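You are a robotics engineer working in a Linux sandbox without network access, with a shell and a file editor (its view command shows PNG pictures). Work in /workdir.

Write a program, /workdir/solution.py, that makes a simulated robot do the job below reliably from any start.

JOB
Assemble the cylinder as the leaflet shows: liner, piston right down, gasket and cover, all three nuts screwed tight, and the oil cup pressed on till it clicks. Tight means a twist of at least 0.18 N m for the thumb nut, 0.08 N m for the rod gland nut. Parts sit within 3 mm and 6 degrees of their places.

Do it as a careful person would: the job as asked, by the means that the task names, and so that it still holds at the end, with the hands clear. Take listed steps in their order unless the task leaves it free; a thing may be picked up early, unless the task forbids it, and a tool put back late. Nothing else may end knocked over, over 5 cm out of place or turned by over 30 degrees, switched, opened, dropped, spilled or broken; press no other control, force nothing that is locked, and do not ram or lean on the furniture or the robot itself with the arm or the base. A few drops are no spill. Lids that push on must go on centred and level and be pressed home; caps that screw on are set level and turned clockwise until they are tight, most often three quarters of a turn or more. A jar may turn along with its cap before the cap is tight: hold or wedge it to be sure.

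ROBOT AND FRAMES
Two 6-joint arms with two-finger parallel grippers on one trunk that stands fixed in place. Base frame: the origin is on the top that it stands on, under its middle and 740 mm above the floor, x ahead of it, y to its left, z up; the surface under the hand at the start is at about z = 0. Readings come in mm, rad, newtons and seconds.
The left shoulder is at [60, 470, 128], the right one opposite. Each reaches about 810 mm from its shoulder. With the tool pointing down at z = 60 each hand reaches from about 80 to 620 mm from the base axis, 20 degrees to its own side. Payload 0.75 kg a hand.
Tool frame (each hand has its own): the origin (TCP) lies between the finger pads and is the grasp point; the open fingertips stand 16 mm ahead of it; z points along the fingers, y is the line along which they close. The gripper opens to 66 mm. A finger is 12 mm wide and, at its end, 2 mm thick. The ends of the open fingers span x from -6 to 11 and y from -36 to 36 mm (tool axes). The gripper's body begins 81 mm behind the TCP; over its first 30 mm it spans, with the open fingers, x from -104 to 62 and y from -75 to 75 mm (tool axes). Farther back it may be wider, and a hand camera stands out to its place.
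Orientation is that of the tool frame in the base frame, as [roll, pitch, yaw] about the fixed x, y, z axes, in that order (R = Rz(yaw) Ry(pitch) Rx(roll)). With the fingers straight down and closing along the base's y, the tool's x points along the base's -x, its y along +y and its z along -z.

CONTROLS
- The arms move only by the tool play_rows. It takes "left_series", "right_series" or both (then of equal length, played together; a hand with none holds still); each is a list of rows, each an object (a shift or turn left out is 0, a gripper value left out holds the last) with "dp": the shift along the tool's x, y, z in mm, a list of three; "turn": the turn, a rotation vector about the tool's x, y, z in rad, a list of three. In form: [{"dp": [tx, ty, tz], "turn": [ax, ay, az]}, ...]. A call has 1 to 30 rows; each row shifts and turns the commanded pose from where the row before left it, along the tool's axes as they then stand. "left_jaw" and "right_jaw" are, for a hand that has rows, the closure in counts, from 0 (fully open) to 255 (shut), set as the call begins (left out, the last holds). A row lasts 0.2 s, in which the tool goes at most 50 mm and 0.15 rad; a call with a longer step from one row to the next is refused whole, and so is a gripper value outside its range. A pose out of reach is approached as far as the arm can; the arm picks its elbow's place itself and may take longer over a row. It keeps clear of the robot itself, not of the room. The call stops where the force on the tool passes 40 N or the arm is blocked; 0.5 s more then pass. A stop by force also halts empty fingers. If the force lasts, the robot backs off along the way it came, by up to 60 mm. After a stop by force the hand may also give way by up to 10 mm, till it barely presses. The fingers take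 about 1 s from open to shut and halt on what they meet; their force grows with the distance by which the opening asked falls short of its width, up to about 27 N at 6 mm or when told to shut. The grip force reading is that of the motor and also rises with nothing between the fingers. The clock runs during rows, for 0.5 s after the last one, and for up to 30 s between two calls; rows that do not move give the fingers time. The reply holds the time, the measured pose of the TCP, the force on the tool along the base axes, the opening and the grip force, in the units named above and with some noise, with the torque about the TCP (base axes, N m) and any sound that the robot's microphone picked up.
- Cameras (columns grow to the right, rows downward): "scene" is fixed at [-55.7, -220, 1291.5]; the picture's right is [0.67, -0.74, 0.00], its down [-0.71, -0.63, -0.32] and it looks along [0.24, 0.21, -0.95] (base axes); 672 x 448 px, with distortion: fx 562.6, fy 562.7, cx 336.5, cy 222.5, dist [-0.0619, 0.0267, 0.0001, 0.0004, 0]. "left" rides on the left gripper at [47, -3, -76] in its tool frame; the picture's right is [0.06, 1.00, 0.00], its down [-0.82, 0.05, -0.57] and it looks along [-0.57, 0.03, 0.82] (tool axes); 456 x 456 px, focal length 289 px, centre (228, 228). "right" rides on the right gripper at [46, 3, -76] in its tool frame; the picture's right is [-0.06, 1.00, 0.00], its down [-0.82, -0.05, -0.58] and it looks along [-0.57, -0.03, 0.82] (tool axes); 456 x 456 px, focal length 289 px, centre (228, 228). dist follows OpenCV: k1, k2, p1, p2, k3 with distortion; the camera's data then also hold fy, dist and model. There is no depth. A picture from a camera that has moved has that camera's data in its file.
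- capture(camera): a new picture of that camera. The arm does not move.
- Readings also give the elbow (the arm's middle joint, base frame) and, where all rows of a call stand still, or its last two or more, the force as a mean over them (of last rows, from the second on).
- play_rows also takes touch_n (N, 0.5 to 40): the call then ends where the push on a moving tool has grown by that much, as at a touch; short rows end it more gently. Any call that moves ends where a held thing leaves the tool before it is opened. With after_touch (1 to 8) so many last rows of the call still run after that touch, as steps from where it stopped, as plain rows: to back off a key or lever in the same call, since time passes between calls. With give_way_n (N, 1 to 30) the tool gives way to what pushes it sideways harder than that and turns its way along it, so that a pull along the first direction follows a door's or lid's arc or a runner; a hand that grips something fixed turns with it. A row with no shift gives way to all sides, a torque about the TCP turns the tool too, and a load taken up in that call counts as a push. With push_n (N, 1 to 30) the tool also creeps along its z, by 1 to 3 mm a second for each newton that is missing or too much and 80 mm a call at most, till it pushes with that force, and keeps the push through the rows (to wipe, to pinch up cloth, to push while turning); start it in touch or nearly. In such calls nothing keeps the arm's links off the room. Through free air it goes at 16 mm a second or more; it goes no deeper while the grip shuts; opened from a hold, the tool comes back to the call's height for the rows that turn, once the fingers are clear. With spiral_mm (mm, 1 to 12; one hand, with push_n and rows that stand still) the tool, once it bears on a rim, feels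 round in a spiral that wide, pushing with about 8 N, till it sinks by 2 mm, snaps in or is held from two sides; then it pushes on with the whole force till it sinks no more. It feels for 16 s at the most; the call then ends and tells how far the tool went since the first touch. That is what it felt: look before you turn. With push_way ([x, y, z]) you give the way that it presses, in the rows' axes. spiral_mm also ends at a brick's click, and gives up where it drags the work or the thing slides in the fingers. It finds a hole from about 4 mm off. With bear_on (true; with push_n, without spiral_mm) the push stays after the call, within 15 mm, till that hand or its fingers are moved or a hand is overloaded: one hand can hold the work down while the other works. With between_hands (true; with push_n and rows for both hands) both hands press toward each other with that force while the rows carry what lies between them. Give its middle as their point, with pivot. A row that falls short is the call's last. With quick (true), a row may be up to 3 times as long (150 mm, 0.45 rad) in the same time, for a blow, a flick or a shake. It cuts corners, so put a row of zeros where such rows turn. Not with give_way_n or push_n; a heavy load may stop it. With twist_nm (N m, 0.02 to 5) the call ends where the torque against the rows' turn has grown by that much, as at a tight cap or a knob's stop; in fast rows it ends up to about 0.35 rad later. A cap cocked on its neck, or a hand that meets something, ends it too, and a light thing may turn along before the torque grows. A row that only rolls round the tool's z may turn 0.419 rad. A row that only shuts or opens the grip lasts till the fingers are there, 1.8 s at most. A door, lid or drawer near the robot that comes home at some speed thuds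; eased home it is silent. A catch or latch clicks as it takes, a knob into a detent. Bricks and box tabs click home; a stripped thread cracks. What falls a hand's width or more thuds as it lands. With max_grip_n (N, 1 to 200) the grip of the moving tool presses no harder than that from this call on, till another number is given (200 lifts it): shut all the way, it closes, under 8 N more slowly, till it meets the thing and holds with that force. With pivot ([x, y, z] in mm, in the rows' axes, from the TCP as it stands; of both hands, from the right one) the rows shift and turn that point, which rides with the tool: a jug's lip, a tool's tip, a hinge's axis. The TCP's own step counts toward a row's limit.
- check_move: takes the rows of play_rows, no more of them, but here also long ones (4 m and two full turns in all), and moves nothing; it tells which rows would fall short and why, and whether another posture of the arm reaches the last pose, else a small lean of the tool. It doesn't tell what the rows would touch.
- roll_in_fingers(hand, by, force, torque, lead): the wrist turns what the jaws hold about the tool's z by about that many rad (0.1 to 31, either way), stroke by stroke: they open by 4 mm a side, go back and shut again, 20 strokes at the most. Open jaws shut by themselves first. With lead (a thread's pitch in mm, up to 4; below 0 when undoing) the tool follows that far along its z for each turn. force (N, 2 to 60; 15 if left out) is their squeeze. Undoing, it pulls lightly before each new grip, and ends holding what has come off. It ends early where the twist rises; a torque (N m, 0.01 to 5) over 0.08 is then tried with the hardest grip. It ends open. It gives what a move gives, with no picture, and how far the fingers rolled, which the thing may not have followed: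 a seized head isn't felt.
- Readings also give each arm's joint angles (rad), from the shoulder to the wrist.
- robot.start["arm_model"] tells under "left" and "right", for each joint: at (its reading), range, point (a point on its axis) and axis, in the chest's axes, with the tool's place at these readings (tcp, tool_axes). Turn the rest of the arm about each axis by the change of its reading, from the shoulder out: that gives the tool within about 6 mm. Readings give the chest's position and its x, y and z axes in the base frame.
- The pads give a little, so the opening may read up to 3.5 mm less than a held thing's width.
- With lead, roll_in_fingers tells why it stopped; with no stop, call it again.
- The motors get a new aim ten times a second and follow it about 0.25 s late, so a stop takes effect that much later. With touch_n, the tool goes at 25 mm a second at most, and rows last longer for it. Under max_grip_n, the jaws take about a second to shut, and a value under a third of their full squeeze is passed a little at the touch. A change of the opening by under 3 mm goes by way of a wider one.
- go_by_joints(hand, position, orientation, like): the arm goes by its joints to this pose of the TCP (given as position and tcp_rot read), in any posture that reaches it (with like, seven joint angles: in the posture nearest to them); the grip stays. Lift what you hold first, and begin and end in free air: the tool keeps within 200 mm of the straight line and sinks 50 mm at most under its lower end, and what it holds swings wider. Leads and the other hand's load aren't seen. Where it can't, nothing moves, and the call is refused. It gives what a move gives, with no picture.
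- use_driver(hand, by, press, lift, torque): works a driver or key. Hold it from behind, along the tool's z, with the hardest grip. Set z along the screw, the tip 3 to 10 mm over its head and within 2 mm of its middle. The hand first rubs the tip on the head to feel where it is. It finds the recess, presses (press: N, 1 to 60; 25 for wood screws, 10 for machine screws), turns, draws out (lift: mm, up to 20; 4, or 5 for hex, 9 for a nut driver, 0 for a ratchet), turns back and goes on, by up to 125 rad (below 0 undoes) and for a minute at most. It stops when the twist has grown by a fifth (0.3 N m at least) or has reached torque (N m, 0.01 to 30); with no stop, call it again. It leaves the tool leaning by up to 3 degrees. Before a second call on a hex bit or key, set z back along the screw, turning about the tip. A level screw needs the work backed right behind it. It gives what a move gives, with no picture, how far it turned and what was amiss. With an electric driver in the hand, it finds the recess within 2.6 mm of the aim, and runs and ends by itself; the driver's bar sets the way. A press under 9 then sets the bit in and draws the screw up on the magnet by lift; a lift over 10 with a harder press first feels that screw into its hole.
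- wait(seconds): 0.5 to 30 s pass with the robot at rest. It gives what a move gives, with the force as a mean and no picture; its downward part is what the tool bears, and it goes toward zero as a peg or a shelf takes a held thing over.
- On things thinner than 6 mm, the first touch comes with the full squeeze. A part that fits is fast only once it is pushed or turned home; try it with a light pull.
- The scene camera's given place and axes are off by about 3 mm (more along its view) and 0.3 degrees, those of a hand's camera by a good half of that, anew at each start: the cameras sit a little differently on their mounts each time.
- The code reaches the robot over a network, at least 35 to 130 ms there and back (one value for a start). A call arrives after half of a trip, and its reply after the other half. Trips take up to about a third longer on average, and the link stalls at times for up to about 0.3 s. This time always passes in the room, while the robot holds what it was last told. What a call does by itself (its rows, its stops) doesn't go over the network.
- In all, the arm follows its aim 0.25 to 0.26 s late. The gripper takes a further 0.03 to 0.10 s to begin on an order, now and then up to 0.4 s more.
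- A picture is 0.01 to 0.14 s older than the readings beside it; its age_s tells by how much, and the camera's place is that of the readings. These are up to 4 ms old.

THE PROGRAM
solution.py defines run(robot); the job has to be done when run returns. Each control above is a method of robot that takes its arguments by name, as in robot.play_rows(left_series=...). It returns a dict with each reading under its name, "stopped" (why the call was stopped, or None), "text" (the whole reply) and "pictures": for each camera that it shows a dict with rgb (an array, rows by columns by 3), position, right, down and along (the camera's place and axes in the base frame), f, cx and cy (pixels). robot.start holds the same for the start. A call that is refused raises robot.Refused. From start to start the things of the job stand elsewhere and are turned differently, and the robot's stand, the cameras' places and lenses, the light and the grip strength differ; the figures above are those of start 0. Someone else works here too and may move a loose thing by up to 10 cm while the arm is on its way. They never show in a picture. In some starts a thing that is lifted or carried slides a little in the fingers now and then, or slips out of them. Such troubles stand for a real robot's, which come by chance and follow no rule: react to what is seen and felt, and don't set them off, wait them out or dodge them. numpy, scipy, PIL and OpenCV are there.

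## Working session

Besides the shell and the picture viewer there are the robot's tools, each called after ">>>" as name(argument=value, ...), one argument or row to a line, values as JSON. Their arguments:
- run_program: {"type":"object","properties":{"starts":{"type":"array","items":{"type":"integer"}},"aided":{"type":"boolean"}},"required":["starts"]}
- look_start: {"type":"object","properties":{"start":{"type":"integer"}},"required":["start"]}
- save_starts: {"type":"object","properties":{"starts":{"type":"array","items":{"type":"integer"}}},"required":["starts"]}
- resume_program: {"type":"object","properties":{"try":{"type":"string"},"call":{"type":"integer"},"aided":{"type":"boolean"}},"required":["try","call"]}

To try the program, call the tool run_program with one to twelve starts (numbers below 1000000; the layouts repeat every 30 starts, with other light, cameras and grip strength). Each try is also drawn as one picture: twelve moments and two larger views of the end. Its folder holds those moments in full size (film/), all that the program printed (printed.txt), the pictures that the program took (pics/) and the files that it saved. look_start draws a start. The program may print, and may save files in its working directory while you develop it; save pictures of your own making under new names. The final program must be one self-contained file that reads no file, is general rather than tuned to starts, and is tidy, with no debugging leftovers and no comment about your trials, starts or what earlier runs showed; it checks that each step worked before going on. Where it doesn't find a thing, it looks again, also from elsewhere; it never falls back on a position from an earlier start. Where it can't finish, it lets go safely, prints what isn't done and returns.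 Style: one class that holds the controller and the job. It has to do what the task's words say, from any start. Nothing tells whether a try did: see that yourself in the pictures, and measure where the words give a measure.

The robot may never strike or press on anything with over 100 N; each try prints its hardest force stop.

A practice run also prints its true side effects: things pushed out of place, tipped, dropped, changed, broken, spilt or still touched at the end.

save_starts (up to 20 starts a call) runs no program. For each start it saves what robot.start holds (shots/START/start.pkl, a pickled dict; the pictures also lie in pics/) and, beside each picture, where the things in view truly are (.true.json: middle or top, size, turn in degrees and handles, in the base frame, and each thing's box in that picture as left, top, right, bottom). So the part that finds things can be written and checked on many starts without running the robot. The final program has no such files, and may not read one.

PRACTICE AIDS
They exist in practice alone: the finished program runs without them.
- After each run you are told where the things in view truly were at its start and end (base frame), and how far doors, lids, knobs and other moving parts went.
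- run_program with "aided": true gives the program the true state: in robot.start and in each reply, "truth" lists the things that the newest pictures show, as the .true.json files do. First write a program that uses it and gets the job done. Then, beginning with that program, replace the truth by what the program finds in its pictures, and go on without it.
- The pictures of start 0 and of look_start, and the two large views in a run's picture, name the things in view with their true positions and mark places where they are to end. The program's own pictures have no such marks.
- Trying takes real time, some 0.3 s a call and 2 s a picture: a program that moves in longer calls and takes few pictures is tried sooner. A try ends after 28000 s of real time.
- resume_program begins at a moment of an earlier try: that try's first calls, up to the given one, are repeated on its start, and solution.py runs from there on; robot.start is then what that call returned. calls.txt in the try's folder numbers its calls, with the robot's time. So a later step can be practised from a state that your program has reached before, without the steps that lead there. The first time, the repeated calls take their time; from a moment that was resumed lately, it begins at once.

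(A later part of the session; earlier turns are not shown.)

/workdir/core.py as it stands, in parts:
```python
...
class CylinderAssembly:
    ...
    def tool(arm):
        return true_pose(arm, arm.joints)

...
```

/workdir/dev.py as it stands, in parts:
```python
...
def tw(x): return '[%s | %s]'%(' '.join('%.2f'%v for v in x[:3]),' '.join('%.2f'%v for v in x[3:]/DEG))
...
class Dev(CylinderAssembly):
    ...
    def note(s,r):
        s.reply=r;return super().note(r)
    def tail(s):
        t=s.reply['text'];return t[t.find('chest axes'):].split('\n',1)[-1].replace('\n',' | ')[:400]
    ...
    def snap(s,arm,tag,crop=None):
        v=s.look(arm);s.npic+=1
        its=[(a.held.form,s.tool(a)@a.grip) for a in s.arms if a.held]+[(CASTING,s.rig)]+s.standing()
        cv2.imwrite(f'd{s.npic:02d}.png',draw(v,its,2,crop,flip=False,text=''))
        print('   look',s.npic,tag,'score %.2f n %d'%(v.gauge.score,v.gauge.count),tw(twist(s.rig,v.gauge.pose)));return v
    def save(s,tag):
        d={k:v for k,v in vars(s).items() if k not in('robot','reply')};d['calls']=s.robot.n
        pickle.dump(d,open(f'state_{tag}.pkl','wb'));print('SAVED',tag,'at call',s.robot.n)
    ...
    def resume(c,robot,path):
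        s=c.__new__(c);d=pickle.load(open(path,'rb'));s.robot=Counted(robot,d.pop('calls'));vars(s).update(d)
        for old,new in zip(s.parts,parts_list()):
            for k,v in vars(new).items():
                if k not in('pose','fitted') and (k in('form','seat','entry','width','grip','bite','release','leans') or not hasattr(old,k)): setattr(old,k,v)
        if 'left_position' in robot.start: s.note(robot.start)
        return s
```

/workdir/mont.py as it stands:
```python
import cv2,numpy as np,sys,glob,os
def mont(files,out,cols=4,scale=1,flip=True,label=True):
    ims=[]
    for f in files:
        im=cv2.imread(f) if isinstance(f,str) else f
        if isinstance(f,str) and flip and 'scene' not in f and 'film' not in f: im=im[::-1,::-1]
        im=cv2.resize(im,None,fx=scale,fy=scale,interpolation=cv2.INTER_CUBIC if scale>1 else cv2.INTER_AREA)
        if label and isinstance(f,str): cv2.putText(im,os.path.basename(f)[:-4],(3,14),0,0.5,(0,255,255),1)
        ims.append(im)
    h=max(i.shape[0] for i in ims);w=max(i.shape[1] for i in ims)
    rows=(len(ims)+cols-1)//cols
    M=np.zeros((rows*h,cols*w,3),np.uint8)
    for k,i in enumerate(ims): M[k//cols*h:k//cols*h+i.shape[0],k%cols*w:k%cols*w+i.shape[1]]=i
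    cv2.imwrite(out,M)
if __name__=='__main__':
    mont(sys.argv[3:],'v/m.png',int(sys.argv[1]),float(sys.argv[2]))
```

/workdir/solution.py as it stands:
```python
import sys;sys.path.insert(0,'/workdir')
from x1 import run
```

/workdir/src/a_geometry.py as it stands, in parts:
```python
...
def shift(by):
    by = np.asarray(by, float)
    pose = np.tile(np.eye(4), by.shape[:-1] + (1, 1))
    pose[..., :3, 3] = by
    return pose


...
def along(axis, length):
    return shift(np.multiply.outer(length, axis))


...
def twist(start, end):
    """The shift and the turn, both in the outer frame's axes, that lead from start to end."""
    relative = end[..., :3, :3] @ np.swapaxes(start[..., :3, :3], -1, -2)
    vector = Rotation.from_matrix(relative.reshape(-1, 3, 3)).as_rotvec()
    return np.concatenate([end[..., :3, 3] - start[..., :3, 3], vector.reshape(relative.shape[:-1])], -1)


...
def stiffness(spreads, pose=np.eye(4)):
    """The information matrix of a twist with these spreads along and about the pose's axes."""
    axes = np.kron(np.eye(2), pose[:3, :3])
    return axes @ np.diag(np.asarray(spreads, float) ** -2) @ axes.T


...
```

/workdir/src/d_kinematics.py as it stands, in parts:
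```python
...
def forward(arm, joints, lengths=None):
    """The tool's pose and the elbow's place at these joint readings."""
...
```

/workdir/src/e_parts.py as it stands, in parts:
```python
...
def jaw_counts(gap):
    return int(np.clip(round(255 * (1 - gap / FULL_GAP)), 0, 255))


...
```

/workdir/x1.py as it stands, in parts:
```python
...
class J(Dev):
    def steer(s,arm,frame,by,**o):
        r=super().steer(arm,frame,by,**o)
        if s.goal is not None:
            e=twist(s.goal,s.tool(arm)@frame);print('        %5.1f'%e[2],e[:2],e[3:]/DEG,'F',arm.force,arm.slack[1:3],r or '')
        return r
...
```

```bash
cd /workdir && head -190 runs/014_start0/printed.txt | cut -c1-150 | sed -n 9,190p; python3 mont.py 4 0.45 runs/014_start0/d{12,13,18,19,21,22,23,26,28,29,32,33}.png
```

```text
SAVED cal at call 15
liner 0.015170064932672393
   look 7 pre score 0.84 n 300 [0.78 -0.22 0.18 | -0.06 -0.01 -0.03]
   part 0.83 119 [-0.15 0.35 0.21 | 0.21 0.23 -0.01]
True
#27   57.8 settled    [-0.13 -0.74 -1.16 | -0.37 -0.23 -0.05] F [0.1 0.3 1.9] M [-0.2  -0.1  -0.02] gap 60.2 0.1 
#28   59.1 shut       [-0.55 0.52 -2.35 | -0.11 0.11 0.14] F [-1.9  3.6  1. ] M [-0.3   0.04  0.  ] gap 37.4 26.7 
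SAVED took_liner at call 29
#30   66.9 hover      [1.63 -0.95 3.48 | 0.03 -0.57 0.15] F [-6.8 15.8 -7.4] M [-0.2  -0.13  0.02] gap 37.4 26.5 
   look 8 hover score 0.85 n 187 [0.28 -0.01 -0.30 | -0.05 0.02 0.08]
   grip 0.82 118 [-0.01 -0.03 -0.15 | -0.13 -0.07 0.14] held at [1.36 0.04 7.41]
         77.1 [-0.53 -0.64] [ 0.62  0.02 -0.05] F [-6.9 14.7 -6.6] [1.   0.35] 
         76.8 [ 0.14 -2.62] [ 0.11 -0.12 -0.03] F [ 1.2 -3.   3. ] [1. 1.] 
         72.9 [ 0.53 -1.41] [0.33 0.32 0.16] F [ 1.2 -4.3  4.2] [0.74 1.  ] 
         69.0 [ 0.59 -0.22] [ 0.6   0.27 -0.18] F [ 0.9 -5.9  2.5] [0.81 1.  ] 
         66.9 [0.36 0.67] [ 0.78  0.3  -0.16] F [ 3.4 -6.2  2.6] [0.87 1.  ] 
   look 9 e+11 score 0.84 n 199 [-0.26 0.40 0.15 | 0.04 0.11 0.10]
   grip 0.81 118 [0.02 -0.01 0.02 | -0.00 0.06 0.00] held at [1.33 0.03 7.44]
         66.3 [ 0.81 -0.74] [ 0.52  0.27 -0.18] F [ 1.4 -3.3  2.6] [1.   0.14] 
         61.9 [0.16 0.9 ] [1.07 0.51 0.23] F [ 1.5 -4.1  3.9] [0.63 1.  ] 
         60.3 [0.4  1.07] [1.23 0.47 0.37] F [-1.   2.6  0.3] [0.41 1.  ] 
         57.1 [ 0.84 -0.23] [0.99 0.27 0.08] F [ 2.8 -6.1  3. ] [0.37 1.  ] 
         56.9 [ 0.36 -0.49] [ 0.93  0.36 -0.11] F [-0.4  0.   0.7] [0.39 0.9 ] 
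         54.8 [-0.46  0.4 ] [ 1.13  0.6  -0.12] F [ 3.3 -7.1  1.8] [0.34 1.  ] 
False
         54.7 [-0.46  0.3 ] [ 1.13  0.6  -0.12] F [-2.1  4.4 -1.5] [0.3 1. ] 
         54.4 [ 0.19 -1.04] [ 0.88  0.46 -0.1 ] F [ 1.8 -2.9  1.9] [0.21 1.  ] 
         53.3 [ 0.4  -0.63] [ 0.88  0.46 -0.09] F [ 2.6 -5.   4. ] [0.31 1.  ] 
         49.1 [0.4  0.25] [ 0.93  0.49 -0.05] F [ 2.6 -5.5  1.9] [0.46 1.  ] 
sunk to 49.10296559664107
   look 10 in score 0.85 n 204 [0.03 -0.22 0.11 | -0.03 0.06 0.03]
   grip 0.83 118 [-0.02 0.00 -0.00 | -0.00 0.02 0.00] held at [1.29 0.03 7.44]
         45.9 [0.15 0.42] [ 0.95  0.48 -0.03] F [ 1.1 -3.9  3.3] [0.43 1.  ] 
         43.5 [ 0.4 -0. ] [ 0.9   0.45 -0.  ] F [ 0.8 -4.2  2.6] [0.28 1.  ] 
         39.6 [ 0.18 -0.15] [0.8  0.4  0.04] F [ 1.2 -3.5  2.2] [0.33 1.  ] 
         32.2 [0.21 0.35] [ 0.89 -0.    0.06] F [ 3.1 -5.8  1.9] [0.36 1.  ] 
         31.3 [0.96 0.06] [0.6  0.29 0.3 ] F [ 1.4 -1.6  4.3] [0.35 1.  ] 
         26.7 [ 0.35 -0.1 ] [0.5  0.36 0.16] F [ 1.8 -3.1  2. ] [0.3 1. ] 
         23.8 [ 0.39 -0.13] [0.44 0.45 0.17] F [ 0.8 -1.9  3.1] [0.16 1.  ] 
         17.4 [ 0.49 -0.04] [ 0.43 -0.02 -0.1 ] F [ 2.9 -4.8  2.4] [0.17 1.  ] 
sunk to 17.425349960233454
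   look 11 down score 0.78 n 212 [-0.02 0.04 0.02 | -0.00 0.04 0.01]
   grip 0.67 118 [1.12 -0.36 -0.59 | 0.30 0.91 -0.35] held at [ 1.64 -0.01  6.99]
#58   89.4 open        F [ 0.2 -2.6  2. ] M [ 0.09 -0.03  0.  ] gap 46.2 0.0 
   look 12 after score 0.85 n 305 [0.00 0.07 0.13 | -0.00 0.05 0.03]
   placed 0.00 0 [0.00 0.00 0.00 | 0.00 0.00 0.00]
SAVED liner at call 61
piston 0.04009675137743656
   look 13 pre score 0.94 n 36 [0.36 0.04 0.08 | -0.02 -0.02 -0.05]
   part 0.82 112 [0.96 -0.30 0.10 | 0.12 -0.03 -0.00]
False
#72  104.5 settled    [-2.16 1.61 -5.03 | 0.68 0.86 -0.04] F [-10.2   9.   -1.7] M [-0.16 -0.14  0.01] gap 30.2 0.0 
#73  105.9 shut       [-0.98 1.95 -4.88 | 0.83 0.45 -0.09] F [-6.2  6.9  0.9] M [-0.13 -0.3  -0.02] gap 7.1 27.0 
SAVED took_piston at call 74
#75  112.0 hover      [0.65 0.92 4.06 | -0.31 -0.88 -0.16] F [-7.7 16.7 -8. ] M [-0.17 -0.05  0.  ] gap 7.1 27.3 
   look 14 hover score 0.87 n 212 [-0.21 0.19 -1.30 | -0.01 0.08 -0.03]
   grip 0.83 102 [0.37 0.90 -1.52 | -0.21 -0.39 0.34] held at [ 0.39 -0.23  2.69]
         78.4 [-0.21 -0.12] [-0.12 -0.41 -0.24] F [-7.5 17.  -7.7] [ 1. -1.] 
         74.4 [ 0.1  -1.02] [ 0.12 -0.21 -0.08] F [-8.1 17.1 -7.5] [1.   0.87] 
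         73.4 [ 1.34 -2.26] [-0.1  -0.28 -0.06] F [ 2.8 -5.6  3.2] [0.85 1.  ] 
         72.6 [ 1.04 -1.7 ] [-0.06 -0.03  0.02] F [ 0.2 -3.3  3.2] [0.87 1.  ] 
         69.8 [-0.19 -0.24] [ 0.22  0.37 -0.01] F [ 2.7 -5.8  2.7] [0.92 1.  ] 
         67.5 [0.73 0.63] [ 0.51  0.23 -0.03] F [-1.2  3.2  0. ] [0.78 1.  ] 
   look 15 e+11 score 0.88 n 216 [0.24 -0.56 -0.07 | -0.11 0.03 0.00]
   grip 0.89 96 [-0.13 -0.06 0.25 | 0.15 0.00 -0.15] held at [ 0.25 -0.03  2.94]
         65.3 [0.88 0.33] [0.46 0.39 0.11] F [ 1.5 -3.6  3.5] [0.68 1.  ] 
         60.2 [-0.32  0.23] [0.62 0.45 0.09] F [ 2.7 -6.1  2.9] [0.76 1.  ] 
         59.9 [0.52 0.89] [0.84 0.16 0.13] F [-0.7  5.1 -0.6] [0.7 1. ] 
         59.6 [ 0.45 -0.51] [ 0.65  0.15 -0.15] F [ 1.6 -4.5  3.3] [0.54 1.  ] 
         59.3 [-0.68 -0.76] [ 0.56  0.43 -0.13] F [-2.   3.8 -1.4] [0.6 1. ] 
         57.6 [-1.32  0.35] [ 0.82  0.57 -0.07] F [ 2.  -3.5  4.8] [0.6 1. ] 
         56.3 [0.15 1.04] [0.99 0.28 0.15] F [-2.9  7.9 -2.6] [0.6 1. ] 
False
         54.9 [0.49 0.06] [0.93 0.26 0.16] F [ 2.1 -4.7  3.6] [0.32 1.  ] 
sunk to 54.887742302104584
   look 16 in score 0.87 n 214 [0.04 -0.19 0.14 | -0.03 0.04 0.03]
   grip 0.89 96 [-0.06 0.05 -0.07 | -0.01 -0.08 0.01] held at [0.31 0.   2.85]
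#93  125.7 open        F [ 2.1 -5.7  4. ] M [0.25 0.02 0.02] gap 15.9 0.0 
   look 17 after score 0.88 n 299 [0.17 -0.14 -0.06 | -0.08 0.01 -0.04]
   placed 0.91 32 [-0.31 -0.17 1.19 | 0.06 -0.01 0.00]
SAVED piston at call 96
gasket 0.6713523579800806
   look 18 pre score 0.85 n 416 [0.33 0.33 -0.63 | 0.02 -0.12 0.04]
   part 0.92 119 [-0.11 1.19 0.20 | -0.05 -0.06 0.11]
False
#109  143.4 settled    [-1.73 -0.91 -1.15 | -0.20 0.11 -0.02] F [-2.5  2.8  1.8] M [0.01 0.04 0.01] gap 65.9 0.0 
#110  145.1 shut       [-1.42 -0.82 -1.25 | -0.20 0.10 -0.13] F [-1.9  3.2  3.8] M [ 0.05  0.01 -0.01] gap 54.9 26.4 
SAVED took_gasket at call 111
#112  151.4 hover      [3.20 0.43 0.55 | 0.10 -0.37 0.43] F [-6.3 12.7 -3.7] M [-0.26 -0.06 -0.02] gap 54.9 26.8 
   look 19 hover score 0.83 n 107 [0.23 -0.35 -0.23 | -0.07 0.17 0.01]
   grip 0.93 116 [-0.66 -1.41 0.09 | 0.28 0.15 -0.03] held at [ 2.5   0.04 11.52]
         61.1 [ 1.39 -0.36] [0.96 0.23 0.17] F [-5.5  9.7 -2.1] [1. 1.] 
         58.3 [ 1.55 -3.22] [ 0.43 -0.03 -0.09] F [ 0.7 -2.3  3.8] [0.64 1.  ] 
         48.7 [-0.02 -1.33] [0.69 0.39 0.07] F [ 2.  -4.3  4.2] [0.63 1.  ] 
         41.1 [-0.49 -0.18] [0.69 0.37 0.03] F [ 2.6 -4.3  3.5] [0.69 1.  ] 
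         38.2 [-0.5  -0.58] [0.52 0.27 0.1 ] F [ 1.6 -2.7  4.2] [0.65 1.  ] 
         32.7 [0.33 0.62] [ 0.39  0.24 -0.35] F [ 2.4 -4.8  3.6] [0.62 1.  ] 
         32.6 [0.66 0.31] [ 0.27  0.19 -0.32] F [0.4 0.2 3. ] [0.62 1.  ] 
         29.2 [ 0.96 -0.07] [0.12 0.1  0.15] F [ 2.9 -3.9  4. ] [0.53 1.  ] 
         28.7 [0.04 0.36] [0.29 0.09 0.03] F [-0.6  1.9  0.6] [0.58 1.  ] 
   look 20 e+11 score 0.85 n 107 [-0.14 0.07 0.17 | -0.03 0.02 0.03]
   grip 0.90 116 [0.02 -0.02 -0.02 | 0.02 -0.04 0.02] held at [ 2.53  0.02 11.5 ]
         25.7 [ 0.26 -0.3 ] [0.38 0.1  0.14] F [0.  0.8 2.3] [1.   0.87] 
         24.3 [ 0.62 -0.6 ] [ 0.27 -0.01  0.19] F [ 1.8 -1.6  4.4] [0.94 1.  ] 
         20.7 [-0.93 -0.01] [ 0.15  0.14 -0.22] F [ 1.5 -2.6  4.5] [1. 1.] 
         19.7 [-1.01 -0.41] [ 0.15  0.14 -0.27] F [ 0.2 -1.4  5. ] [0.83 1.  ] 
         19.3 [ 0.41 -0.31] [ 0.15  0.13 -0.27] F [ 0.4 -2.4  3.8] [0.62 1.  ] 
         18.6 [1.09 0.46] [0.39 0.08 0.2 ] F [ 1.  -1.8  3.9] [0.57 1.  ] 
         15.2 [0.29 0.44] [0.16 0.08 0.07] F [ 4.2 -5.4  2.4] [0.62 1.  ] 
False
         14.9 [ 0.33 -0.06] [ 0.1  -0.03  0.  ] F [ 2.9 -3.6  3.7] [0.55 1.  ] 
         13.4 [0.36 0.46] [ 0.1  -0.03  0.02] F [ 2.  -2.7  4.3] [0.58 1.  ] 
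         12.8 [ 0.4  -0.36] [-0.02 -0.08 -0.01] F [1.1 0.5 3.1] [0.42 1.  ] 
         11.5 [ 0.62 -0.15] [-0.02 -0.09 -0.  ] F [ 2.1 -3.1  4.3] [0.34 1.  ] 
sunk to 11.499516276557515
   look 21 in score 0.82 n 132 [-0.04 -0.06 -0.27 | -0.05 0.04 0.04]
   grip 0.83 116 [-0.04 0.00 -0.01 | -0.00 0.17 0.14] held at [ 2.49  0.02 11.49]
          7.3 [ 0.47 -0.19] [-0.06 -0.25  0.02] F [ 1.2 -2.3  4.2] [ 1. -1.] 
sunk to 7.316454005463314
   look 22 down score 0.83 n 139 [0.06 0.00 -0.37 | -0.05 0.02 0.03]
   grip 0.80 116 [0.02 0.00 -0.02 | -0.02 0.03 -0.00] held at [ 2.51  0.02 11.47]
#138  171.6 open        F [-0.2 -0.1  3.6] M [ 0.26  0.04 -0.03] gap 63.8 0.0 
   look 23 after score 0.84 n 219 [0.19 0.18 0.79 | -0.04 0.01 0.08]
   placed 0.91 103 [-0.11 0.59 1.33 | 0.43 -0.29 0.21]
SAVED gasket at call 141
cover 1.6399198145485148
   look 24 pre score 0.86 n 287 [-0.19 0.14 -0.58 | 0.09 -0.22 -0.00]
   part 0.88 153 [0.50 0.19 -0.01 | -0.14 -0.05 -0.37]
True
#152  187.9 settled    [-0.32 -0.50 -0.20 | -0.15 0.19 -0.03] F [-1.8  1.4  2.6] M [ 0.1   0.18 -0.05] gap 66.2 0.1 
#153  189.6 shut       [0.48 -0.25 -0.60 | -0.14 0.04 0.26] F [-2.1  2.6  3.3] M [-0.03  0.03  0.  ] gap 55.3 27.0 
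SAVED took_cover at call 154
#155  196.0 hover      [1.71 0.30 0.17 | 0.74 -0.81 0.05] F [-6.3 12.2 -5.1] M [-0.14 -0.06  0.02] gap 55.3 26.9 
   look 25 hover score 0.84 n 105 [0.00 0.05 -0.13 | -0.01 0.04 0.06]
   grip 0.83 153 [-0.70 0.46 -0.12 | -0.21 0.06 -0.33] held at [ 3.14 -0.01 13.66]
         59.6 [ 0.73 -0.84] [ 1.06  0.04 -0.12] F [-6.2 13.4 -5.8] [1. 1.] 
         59.6 [ 1.16 -1.31] [ 0.83  0.05 -0.11] F [-1.3  4.  -1.1] [1. 1.] 
         59.6 [ 0.73 -2.33] [ 0.44  0.34 -0.07] F [ 1.2 -1.5  1.8] [1. 1.] 
         57.2 [ 0.95 -1.41] [0.78 0.28 0.07] F [-0.3  0.4  0.4] [0.87 1.  ] 
         53.6 [-0.04  0.39] [ 1.14  0.58 -0.02] F [ 1.3 -3.5  2.1] [0.91 1.  ] 
         52.2 [-0.11  0.6 ] [ 1.14  0.58 -0.01] F [ 1.4 -2.4  1.4] [0.95 1.  ] 
   look 26 e+11 score 0.84 n 100 [-0.02 -0.12 -0.24 | -0.06 0.16 -0.04]
   grip 0.82 152 [0.20 -0.05 -0.23 | -0.08 -0.00 -0.22] held at [ 3.34 -0.05 13.44]
         47.3 [ 0.53 -0.06] [ 0.89  0.28 -0.25] F [ 1.8 -3.1  2.6] [0.59 1.  ] 
         46.4 [ 0.9  -0.59] [ 0.72  0.18 -0.14] F [ 1.4 -2.6  1.1] [0.6 1. ] 
         43.4 [-0.56 -0.6 ] [0.69 0.57 0.05] F [ 1.5 -4.1  1.8] [0.56 1.  ] 
         43.0 [0.96 0.3 ] [0.68 0.56 0.06] F [ 0.1 -0.3  0.7] [0.58 0.96] 
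         42.8 [0.97 0.4 ] [0.68 0.56 0.06] F [ 1.5 -1.5  0.3] [0.61 1.  ] 
         42.6 [0.85 0.53] [0.79 0.56 0.05] F [ 0.8 -1.   0.3] [0.53 1.  ] 
         42.2 [-0.72  0.2 ] [0.96 0.34 0.01] F [-2.7  4.9 -1.8] [0.61 0.75] 
         41.0 [-0.27 -0.3 ] [0.91 0.29 0.04] F [ 3.2 -4.5  1.5] [0.43 1.  ] 
True
         38.3 [-0.53  0.02] [0.91 0.29 0.18] F [ 3.1 -2.8  1.2] [0.47 1.  ] 
         36.9 [-0.76 -0.8 ] [ 0.5   0.34 -0.32] F [ 1.6 -4.   1.5] [0.49 1.  ] 
         35.0 [-0.36  0.23] [ 0.56  0.44 -0.17] F [-0.5  1.1 -1.3] [0.55 1.  ] 
sunk to 34.98058690580123
   look 27 in score 0.85 n 104 [-0.25 0.02 0.13 | 0.01 0.12 0.18]
   grip 0.82 152 [-0.04 0.00 -0.02 | 0.13 0.11 0.02] held at [ 3.29 -0.04 13.42]
         31.8 [-0.36  0.23] [0.57 0.56 0.03] F [ 1.2 -3.5  1.4] [0.54 1.  ] 
         27.5 [0.29 0.13] [0.39 0.4  0.14] F [ 2.8 -3.6  1.3] [0.46 1.  ] 
         22.1 [0.26 0.73] [ 0.26  0.21 -0.26] F [ 1.9 -3.8  1.8] [0.46 1.  ] 
         19.3 [0.81 0.22] [ 0.03  0.01 -0.03] F [ 2.4 -3.5  1.4] [0.42 1.  ] 
         15.1 [0.95 0.62] [-0.13 -0.1   0.11] F [ 1.4 -4.6  2.2] [0.48 1.  ] 
         12.0 [0.78 0.02] [-0.3  -0.25  0.26] F [ 1.7 -3.5  1.3] [0.37 1.  ] 
          6.9 [0.5  0.45] [-0.44 -0.59 -0.02] F [ 3.1 -3.5  1.1] [0.39 1.  ] 
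          4.5 [0.4  0.54] [-0.61 -0.7  -0.  ] F [ 1.7 -3.4  1.8] [0.45 1.  ] 
          0.5 [0.54 0.44] [-0.65 -0.49  0.01] F [-2.3  4.   1.9] [ 1.  -0.8] 
          0.4 [0.53 0.3 ] [-0.76 -0.38  0.09] F [0.1 1.7 7.5] [ 1. -1.] 
sunk to 0.4278169424246414
   look 28 down score 0.83 n 126 [-0.19 0.15 0.03 | 0.02 0.01 0.02]
   grip 0.71 154 [-0.14 0.03 -0.00 | 0.05 1.10 0.28] held at [ 3.07 -0.01 13.45]
#187  222.2 open        F [ 0.4 -0.1  3.3] M [ 0.21  0.05 -0.05] gap 64.4 0.1 
   look 29 after score 0.84 n 197 [0.10 -0.17 -0.37 | -0.03 -0.05 -0.01]
   placed 0.86 139 [-0.48 -0.37 -0.02 | -0.07 -0.36 -0.02]
SAVED cover at call 190
thumb nut 0.09970743261701298
   look 30 pre score 0.87 n 165 [0.36 -0.05 0.34 | 0.04 0.17 0.08]
   part 0.84 58 [-0.09 -0.59 -0.19 | -0.03 -0.02 -0.00]
False
#203  243.3 settled    [-1.89 -1.32 -3.09 | -0.22 0.24 -0.19] F [-4.1 -3.5  0.3] M [ 0.22 -0.14 -0.01] gap 47.1 0.1 
#204  244.7 shut       [-1.98 -1.84 -2.99 | -0.38 0.43 -0.14] F [-2.5 -2.9  0.8] M [-0.11  0.18 -0.04] gap 24.7 26.8 
SAVED took_nut at call 205
```

View /workdir/v/m.png

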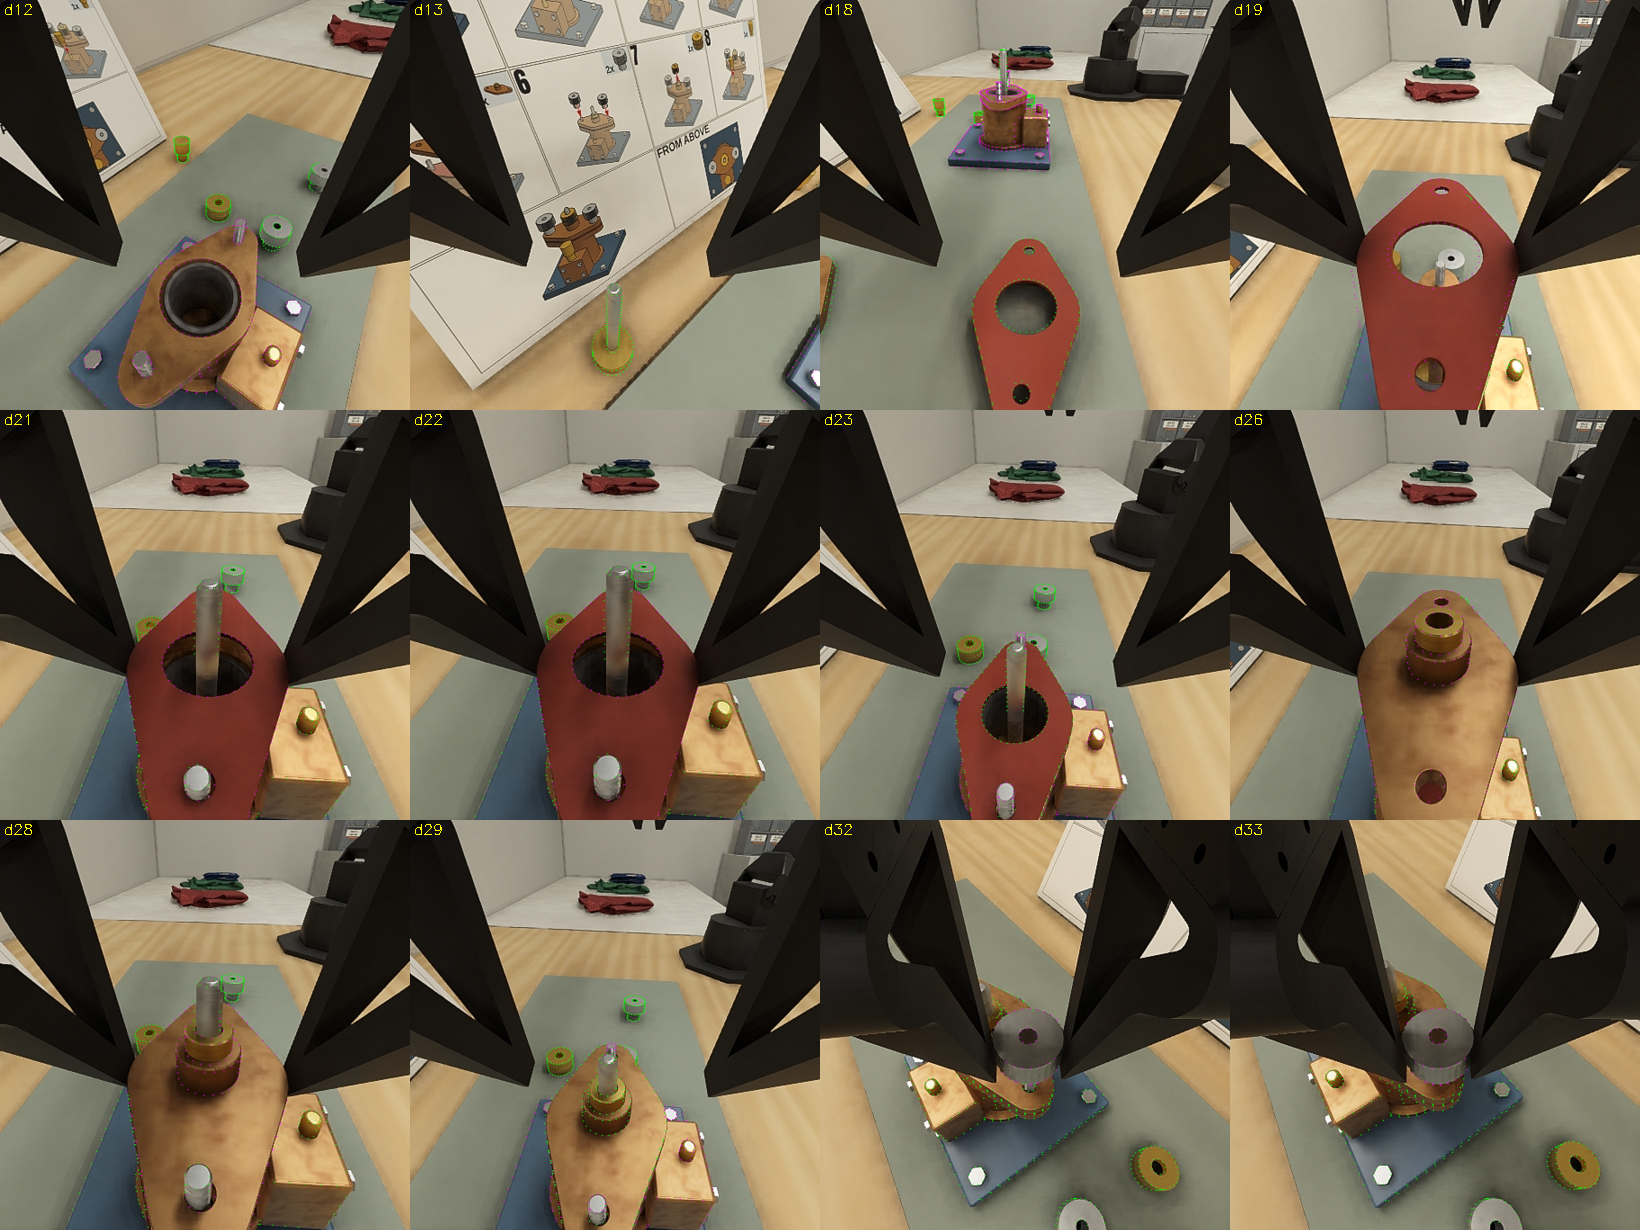

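```bash
cd /workdir && cat > x2.py <<'E'
from x1 import *
def run(robot):
    j=J.resume(robot,'/workdir/runs/014_start0/state_nut_on.pkl');L,R=j.arms;arm=R;it=arm.held;pose=j.target
    print([k for k in robot.start][:8],j.reply['time'],arm.joints/DEG)
    def rows(rs,**o):
        j.note(j.robot.play_rows(right_series=rs,**o));e=twist(pose,j.tool(arm)@shift([-arm.errors[15],-arm.errors[16],7]))
        print('  t %.1f q6 %.0f axis'%(j.reply['time'],arm.joints[5]/DEG),e[:3],'F',arm.force,'M',j.reply['right_moment'],arm.gap,j.tail())
    def roll(a,step=.3,**o):
        n=int(np.ceil(abs(a)/step));rows([{'turn':[0,0,a/n]}]*n,**o)
    def see(tag):
        v=j.snap(arm,tag);f=fit([v],[it.form],along(Z,4)@pose,stiffness([1,1,4,.03,.03,.01]),(12,8,5,3));print('   nut %.2f'%f.score,tw(twist(pose,f.pose)))
    sense=arm.senses[5];print('sense',sense)
    room=3.0-sense*arm.joints[5];print('room',room)
    for k in range(int(room/.5)): roll(.5,.17)
    arm.held=None
    for stroke in range(4):
        rows([{'dp':[0,0,0]}],right_jaw=jaw_counts(35));see('open')
        roll(-2.9-sense*arm.joints[5],.4)
        rows([{'dp':[0,0,0]}],right_jaw=255)
        for k in range(5):
            roll(1.15,.2,twist_nm=.3)
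            if j.reply['stopped']: break
        if j.reply['stopped']: break
    for k in range(3): rows([{'dp':[0,0,0]}]*3)
    rows([{'dp':[0,0,0]}],right_jaw=jaw_counts(35));see('open')
E
echo "import sys;sys.path.insert(0,'/workdir')
from x2 import run" > solution.py
```

```text
(no output)
```

>>> resume_program(
  try="014_start0",
  call=222,
  aided=true,
)

```text
start 0: the program ran to its end; ended at 330 s after 46 calls; force stops 0; side effects: none; picture: runs/015_start0/film.png
truly, at the start (base frame, mm): cylinder liner middle [275.0, 88.0, 37.0], turned -18.0 degrees; piston middle [435.0, 108.0, 50.0], turned 26.0 degrees; cover gasket middle [245.0, 215.0, 22.0], turned -90.0 degrees; cylinder cover middle [378.0, 234.0, 22.0], turned 94.0 degrees; thumb nut middle [276.0, -134.0, 22.0], turned 110.0 degrees; thumb nut middle [264.0, -235.0, 22.0], turned 104.0 degrees; rod gland nut middle [337.0, -139.0, 17.0], turned 152.0 degrees; oil cup middle [429.0, -202.0, 16.0], turned -124.0 degrees; cylinder casting middle [285.0, -30.0, 53.0], turned -90.0 degrees; cylinder board middle [300.0, -30.0, 11.0], turned -90.0 degrees; leaflet middle [571.0, -15.0, 133.0], turned -90.0 degrees
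truly, at the end (base frame, mm): cylinder liner middle [284.0, -32.0, 51.0], turned -21.0 degrees; piston middle [284.0, -31.0, 73.0], turned 1.0 degrees; cover gasket middle [284.0, -31.0, 80.0], turned -90.0 degrees; cylinder cover middle [284.0, -31.0, 94.0], turned 90.0 degrees; thumb nut middle [276.0, -134.0, 22.0], turned 110.0 degrees; thumb nut middle [284.0, -71.0, 102.0], turned 94.0 degrees; oil cup middle [429.0, -202.0, 16.0], turned -124.0 degrees; cylinder casting middle [284.0, -31.0, 53.0], turned -90.0 degrees; cylinder board middle [300.0, -30.0, 11.0], turned -90.0 degrees; leaflet middle [571.0, -15.0, 133.0], turned -90.0 degrees
t 307.2 q6 31 axis [ 1.84  0.23 20.11] F [1.3 1.5 0.1] M [0.12, -0.4, 0.05] 24.6 chest axes: [[1.0, 0.0, 0.0], [0.0, 1.0, 0.0], [0.0, 0.0, 1.0]]
  t 309.0 q6 97 axis [ 1.91 -1.72 19.73] F [ 0.3 -0.6  0.5] M [0.32, -0.38, 0.07] 24.6 chest axes: [[1.0, 0.0, 0.0], [0.0, 1.0, 0.0], [0.0, 0.0, 1.0]]
  t 310.7 q6 163 axis [-0.1  -2.43 19.92] F [0.4 0.8 1.9] M [0.1, -0.28, 0.04] 24.6 chest axes: [[1.0, 0.0, 0.0], [0.0, 1.0, 0.0], [0.0, 0.0, 1.0]]
  t 311.7 q6 163 axis [-0.22 -2.43 20.01] F [-0.9 -2.2 -1.5] M [0.14, -0.2, 0.03] 34.7 chest axes: [[1.0, 0.0, 0.0], [0.0, 1.0, 0.0], [0.0, 0.0, 1.0]]
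   look 37 open score 0.78 n 117 [0.06 -0.87 -0.06 | 0.00 -0.14 -0.03]
   nut 0.88 [1.03 0.02 3.93 | 0.59 -0.88 0.00]
  t 315.6 q6 -166 axis [-0.26 -2.3  19.92] F [-1.  -2.7 -1.9] M [0.17, -0.18, -0.02] 34.7 chest axes: [[1.0, 0.0, 0.0], [0.0, 1.0, 0.0], [0.0, 0.0, 1.0]]
  t 316.6 q6 -166 axis [-0.75 -1.79 19.82] F [4.  6.6 3.4] M [-0.3, 0.16, -0.01] 24.5 chest axes: [[1.0, 0.0, 0.0], [0.0, 1.0, 0.0], [0.0, 0.0, 1.0]]
  t 318.4 q6 -100 axis [-1.1  -0.25 19.92] F [0.2 0.8 0.4] M [-0.07, 0.23, 0.05] 24.5 chest axes: [[1.0, 0.0, -0.0001], [0.0, 1.0, 0.0], [0.0001, 0.0, 1.0]]
  t 320.1 q6 -34 axis [ 0.13  0.66 19.72] F [ 0.2  0.4 -0.3] M [0.27, -0.14, 0.01] 24.5 chest axes: [[1.0, 0.0, 0.0], [0.0, 1.0, 0.0], [0.0, 0.0, 1.0]]
  t 321.9 q6 31 axis [ 1.69 -0.18 19.63] F [-0.9  0.   0.2] M [0.2, -0.38, 0.03] 24.5 chest axes: [[1.0, 0.0, 0.0], [0.0, 1.0, 0.0], [0.0, 0.0, 1.0]]
  t 323.7 q6 97 axis [ 1.25 -1.52 19.44] F [1.7 1.9 1.1] M [0.22, -0.24, -0.01] 24.7 chest axes: [[1.0, 0.0, 0.0], [0.0, 1.0, 0.0], [0.0, 0.0, 1.0]]
  t 325.4 q6 163 axis [ 0.03 -2.11 19.13] F [ 0.3  0.8 -0.6] M [0.02, -0.29, 0.05] 24.5 chest axes: [[1.0, 0.0, 0.0], [0.0, 1.0, 0.0], [0.0, 0.0, 1.0]]
  t 326.6 q6 163 axis [ 0.03 -2.11 19.13] F [1.6 1.8 1.3] M [-0.21, -0.03, 0.07] 24.5 chest axes: [[1.0, 0.0, 0.0], [0.0, 1.0, 0.0], [0.0, 0.0, 1.0]]
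  t 327.8 q6 163 axis [ 0.03 -2.11 19.13] F [1.8 2.7 0.4] M [-0.21, -0.01, 0.05] 24.5 chest axes: [[1.0, 0.0, 0.0], [0.0, 1.0, 0.0], [0.0, 0.0, 1.0]]
  t 329.0 q6 163 axis [ 0.03 -2.11 19.13] F [1.4 2.1 0.1] M [-0.24, -0.06, 0.01] 24.5 chest axes: [[1.0, 0.0, 0.0], [0.0, 1.0, 0.0], [0.0, 0.0, 1.0]]
  t 329.9 q6 163 axis [-0.08 -2.01 19.11] F [-1.  -1.2 -1.8] M [0.15, -0.21, 0.04] 34.7 chest axes: [[1.0, 0.0, 0.0], [0.0, 1.0, 0.0], [0.0, 0.0, 1.0]]
   look 38 open score 0.78 n 118 [-0.36 -1.07 -0.26 | -0.03 -0.19 -0.01]
   nut 0.88 [0.71 -0.10 3.06 | 0.32 -0.88 0.00]
```

```bash
cd /workdir && sed 's/chest axes.*\]\]//' runs/015_start0/printed.txt | cut -c1-220 | head -38; python3 mont.py 3 0.6 runs/015_start0/d{34,36,38}.png; head -3 runs/015_start0/calls.txt; tail -2 runs/015_start0/calls.txt
```

```text
['stopped', 'text', 'time', 'left_position', 'left_tcp_rot', 'left_force', 'left_moment', 'left_finger_gap'] 259.6 [59.81 20.41 82.06  2.95 76.55  0.82]
sense 1.0
room 2.9857543281376686
  t 260.8 q6 29 axis [-0.92 -0.46 27.83] F [-0.4  0.8  7.2] M [-0.34, 0.07, 0.05] 24.7 
  t 262.0 q6 58 axis [-1.13  0.27 27.81] F [-2.1 -2.8  3.5] M [-0.24, -0.08, 0.07] 24.7 
  t 263.2 q6 86 axis [-0.92  0.7  27.72] F [1.8 2.9 7.1] M [-0.3, 0.13, 0.07] 24.7 
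  t 264.3 q6 115 axis [-0.62  1.04 27.62] F [2.5 4.8 5.8] M [-0.17, 0.05, 0.03] 24.7 
  t 265.6 q6 144 axis [-0.    1.25 27.53] F [3.5 7.  8.1] M [-0.23, 0.08, 0.04] 24.7 
  t 266.6 q6 144 axis [-0.91 -0.41 25.44] F [-0.7  0.7  2.3] M [0.03, -0.01, 0.01] 34.7 
   look 34 open score 0.79 n 116 [-0.85 -0.31 0.28 | 0.07 -0.14 0.12]
   nut 0.84 [0.28 0.79 7.25 | -0.23 -0.11 -0.00]
  t 270.6 q6 -166 axis [-0.83 -1.67 23.35] F [-0.1  1.   2.8] M [-0.24, 0.05, 0.03] 34.7 
  t 271.7 q6 -166 axis [-1.23 -1.8  23.16] F [-4.3 -6.2  0.4] M [0.3, -0.06, -0.01] 24.9 
  t 273.5 q6 -101 axis [-1.69  0.97 23.15] F [-1.8 -3.  -0.3] M [0.05, -0.03, 0.04] 24.9 
  t 275.3 q6 -35 axis [ 0.22  2.1  22.86] F [2.4 3.7 0.4] M [-0.09, 0.09, 0.06] 24.9 
  t 277.1 q6 31 axis [ 2.29  1.08 22.78] F [ 6.7 11.4  4.5] M [-0.09, -0.28, 0.06] 24.9 
  t 278.8 q6 97 axis [ 2.05 -1.48 22.58] F [2.7 4.1 4.3] M [0.21, -0.27, 0.08] 24.9 
  t 280.8 q6 163 axis [-0.06 -2.21 21.86] F [-0.5 -0.4  0.9] M [0.02, -0.03, 0.02] 24.9 
  t 281.8 q6 163 axis [-0.07 -1.9  21.76] F [0.9 2.5 1.8] M [-0.27, 0.06, 0.07] 34.8 
   look 35 open score 0.78 n 123 [-0.23 -0.25 -0.17 | -0.03 -0.34 0.00]
   nut 0.85 [0.68 0.54 5.65 | 0.37 -0.56 0.00]
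  t 285.7 q6 -165 axis [-0.11 -2.08 21.28] F [3.  3.7 2.4] M [-0.2, 0.04, 0.05] 34.8 
  t 286.7 q6 -166 axis [-0.82 -1.38 21.06] F [0.2 0.9 1.7] M [-0.08, 0.0, -0.03] 25.2 
  t 288.5 q6 -101 axis [-1.56  0.48 21.07] F [-0.7  0.7 -0.1] M [0.06, -0.02, 0.04] 25.2 
  t 290.5 q6 -34 axis [ 0.07  1.92 20.98] F [ 0.5  2.9 -0.3] M [0.26, -0.22, 0.02] 25.0 
  t 292.3 q6 31 axis [ 2.23  0.47 20.99] F [1.3 2.8 1. ] M [0.35, -0.19, 0.03] 24.9 
  t 294.0 q6 97 axis [ 1.71 -1.7  20.82] F [ 0.6 -0.7 -0.1] M [0.34, -0.38, 0.01] 24.9 
  t 295.9 q6 163 axis [-0.   -2.23 20.61] F [1.3 1.2 1.9] M [-0.06, -0.23, 0.05] 24.9 
  t 296.9 q6 163 axis [-0.22 -2.13 20.59] F [-1.2  0.5  0.5] M [-0.03, -0.06, 0.04] 35.0 
   look 36 open score 0.77 n 120 [-0.20 -0.18 -0.14 | -0.04 -0.34 -0.09]
   nut 0.86 [0.62 0.22 4.49 | 1.35 -0.23 0.00]
  t 300.8 q6 -165 axis [-0.07 -2.11 20.32] F [0.3 2.2 1.4] M [-0.14, -0.02, 0.03] 35.0 
  t 301.8 q6 -166 axis [-0.89 -1.81 20.2 ] F [-1.4 -1.5 -0.1] M [0.21, -0.15, -0.02] 24.6 
  t 303.6 q6 -100 axis [-1.53  0.24 20.21] F [ 0.   0.4 -1.1] M [0.02, 0.09, 0.03] 24.6 
  t 305.4 q6 -35 axis [ 0.38  1.17 20.21] F [ 0.2 -1.5 -0.5] M [0.29, -0.17, 0.0] 24.6 
  t 307.2 q6 31 axis [ 1.84  0.23 20.11] F [1.3 1.5 0.1] M [0.12, -0.4, 0.05] 24.6 
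  t 309.0 q6 97 axis [ 1.91 -1.72 19.73] F [ 0.3 -0.6  0.5] M [0.32, -0.38, 0.07] 24.6 
  t 310.7 q6 163 axis [-0.1  -2.43 19.92] F [0.4 0.8 1.9] M [0.1, -0.28, 0.04] 24.6 
1 3.8 s play_rows
2 7.3 s play_rows
3 7.4 s capture
267 329.9 s play_rows
268 330.0 s capture
```

View /workdir/v/m.png

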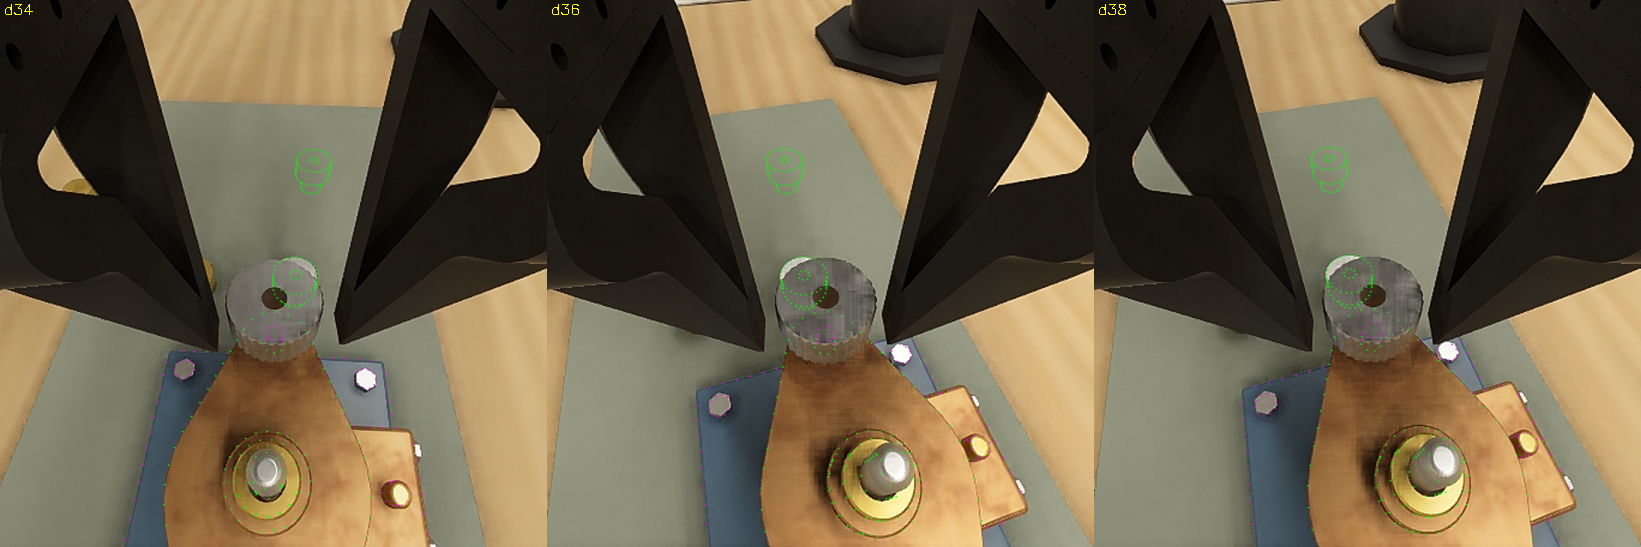

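```bash
cd /workdir && cat > x2.py <<'E'
from x1 import *
def run(robot):
    j=J.resume(robot,'/workdir/runs/014_start0/state_nut_on.pkl');j.robot.n=268;L,R=j.arms;arm=R;it=arm.held;pose=j.target;arm.held=None;it.pose=None;j.goal=None
    j.note(j.robot.wait(seconds=.5));arm.slack[:]=0
    ax=lambda:shift([-arm.errors[15],-arm.errors[16],7])
    def rows(rs,**o):
        j.note(j.robot.play_rows(right_series=rs,**o));e=twist(pose,j.tool(arm)@ax())
        print('#%d t %.1f q6 %.1f axis'%(j.robot.n,j.reply['time'],arm.joints[5]/DEG),e[:3],'F',arm.force,'tau %.3f'%(forward(arm,arm.joints)[0][:3,2]@j.reply['right_moment']),arm.gap,j.tail()[70:],j.reply.get('heard'))
    def roll(a,step=.3,**o):
        n=int(np.ceil(abs(a)/step));rows([{'turn':[0,0,a/n]}]*n,**o)
    def see(tag):
        v=j.snap(arm,tag);f=fit([v],[it.form],along(Z,2)@pose,stiffness([1,1,4,.03,.03,.01]),(12,8,5,3));print('   nut %.2f'%f.score,tw(twist(pose,f.pose)));return f.pose
    sense=arm.senses[5]
    for stroke in range(6):
        roll(-2.9-sense*arm.joints[5],.41);nut=see('back');h=twist(pose,nut)[2]
        for k in range(4):
            e=nut[:3,3]+[0,0,17.5]-(j.tool(arm)@ax())[:3,3];print('   centre',e)
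            if np.linalg.norm(e[:2])<.5 and e[2]>-1.5: break
            j.steer(arm,ax(),np.r_[.7*e[:2],min(.5*e[2],0),0,0,0])
        rows([{'dp':[0,0,0]}],right_jaw=255)
        if h>1.3: roll(5.75,.4,twist_nm=.1)
        else:
            for k in range(12):
                roll(.48,.12,twist_nm=.08)
                if j.reply['stopped']: break
        if j.reply['stopped']: break
        rows([{'dp':[0,0,0]}],right_jaw=jaw_counts(35))
    j.save('snug')
    for k in range(30):
        if arm.joints[5]>2.9: break
        rows([{'turn':[0,0,.03]}]+[{'dp':[0,0,0]}]*2)
    rows([{'dp':[0,0,0]}],right_jaw=jaw_counts(35));see('open')
E
```

```text
(no output)
```

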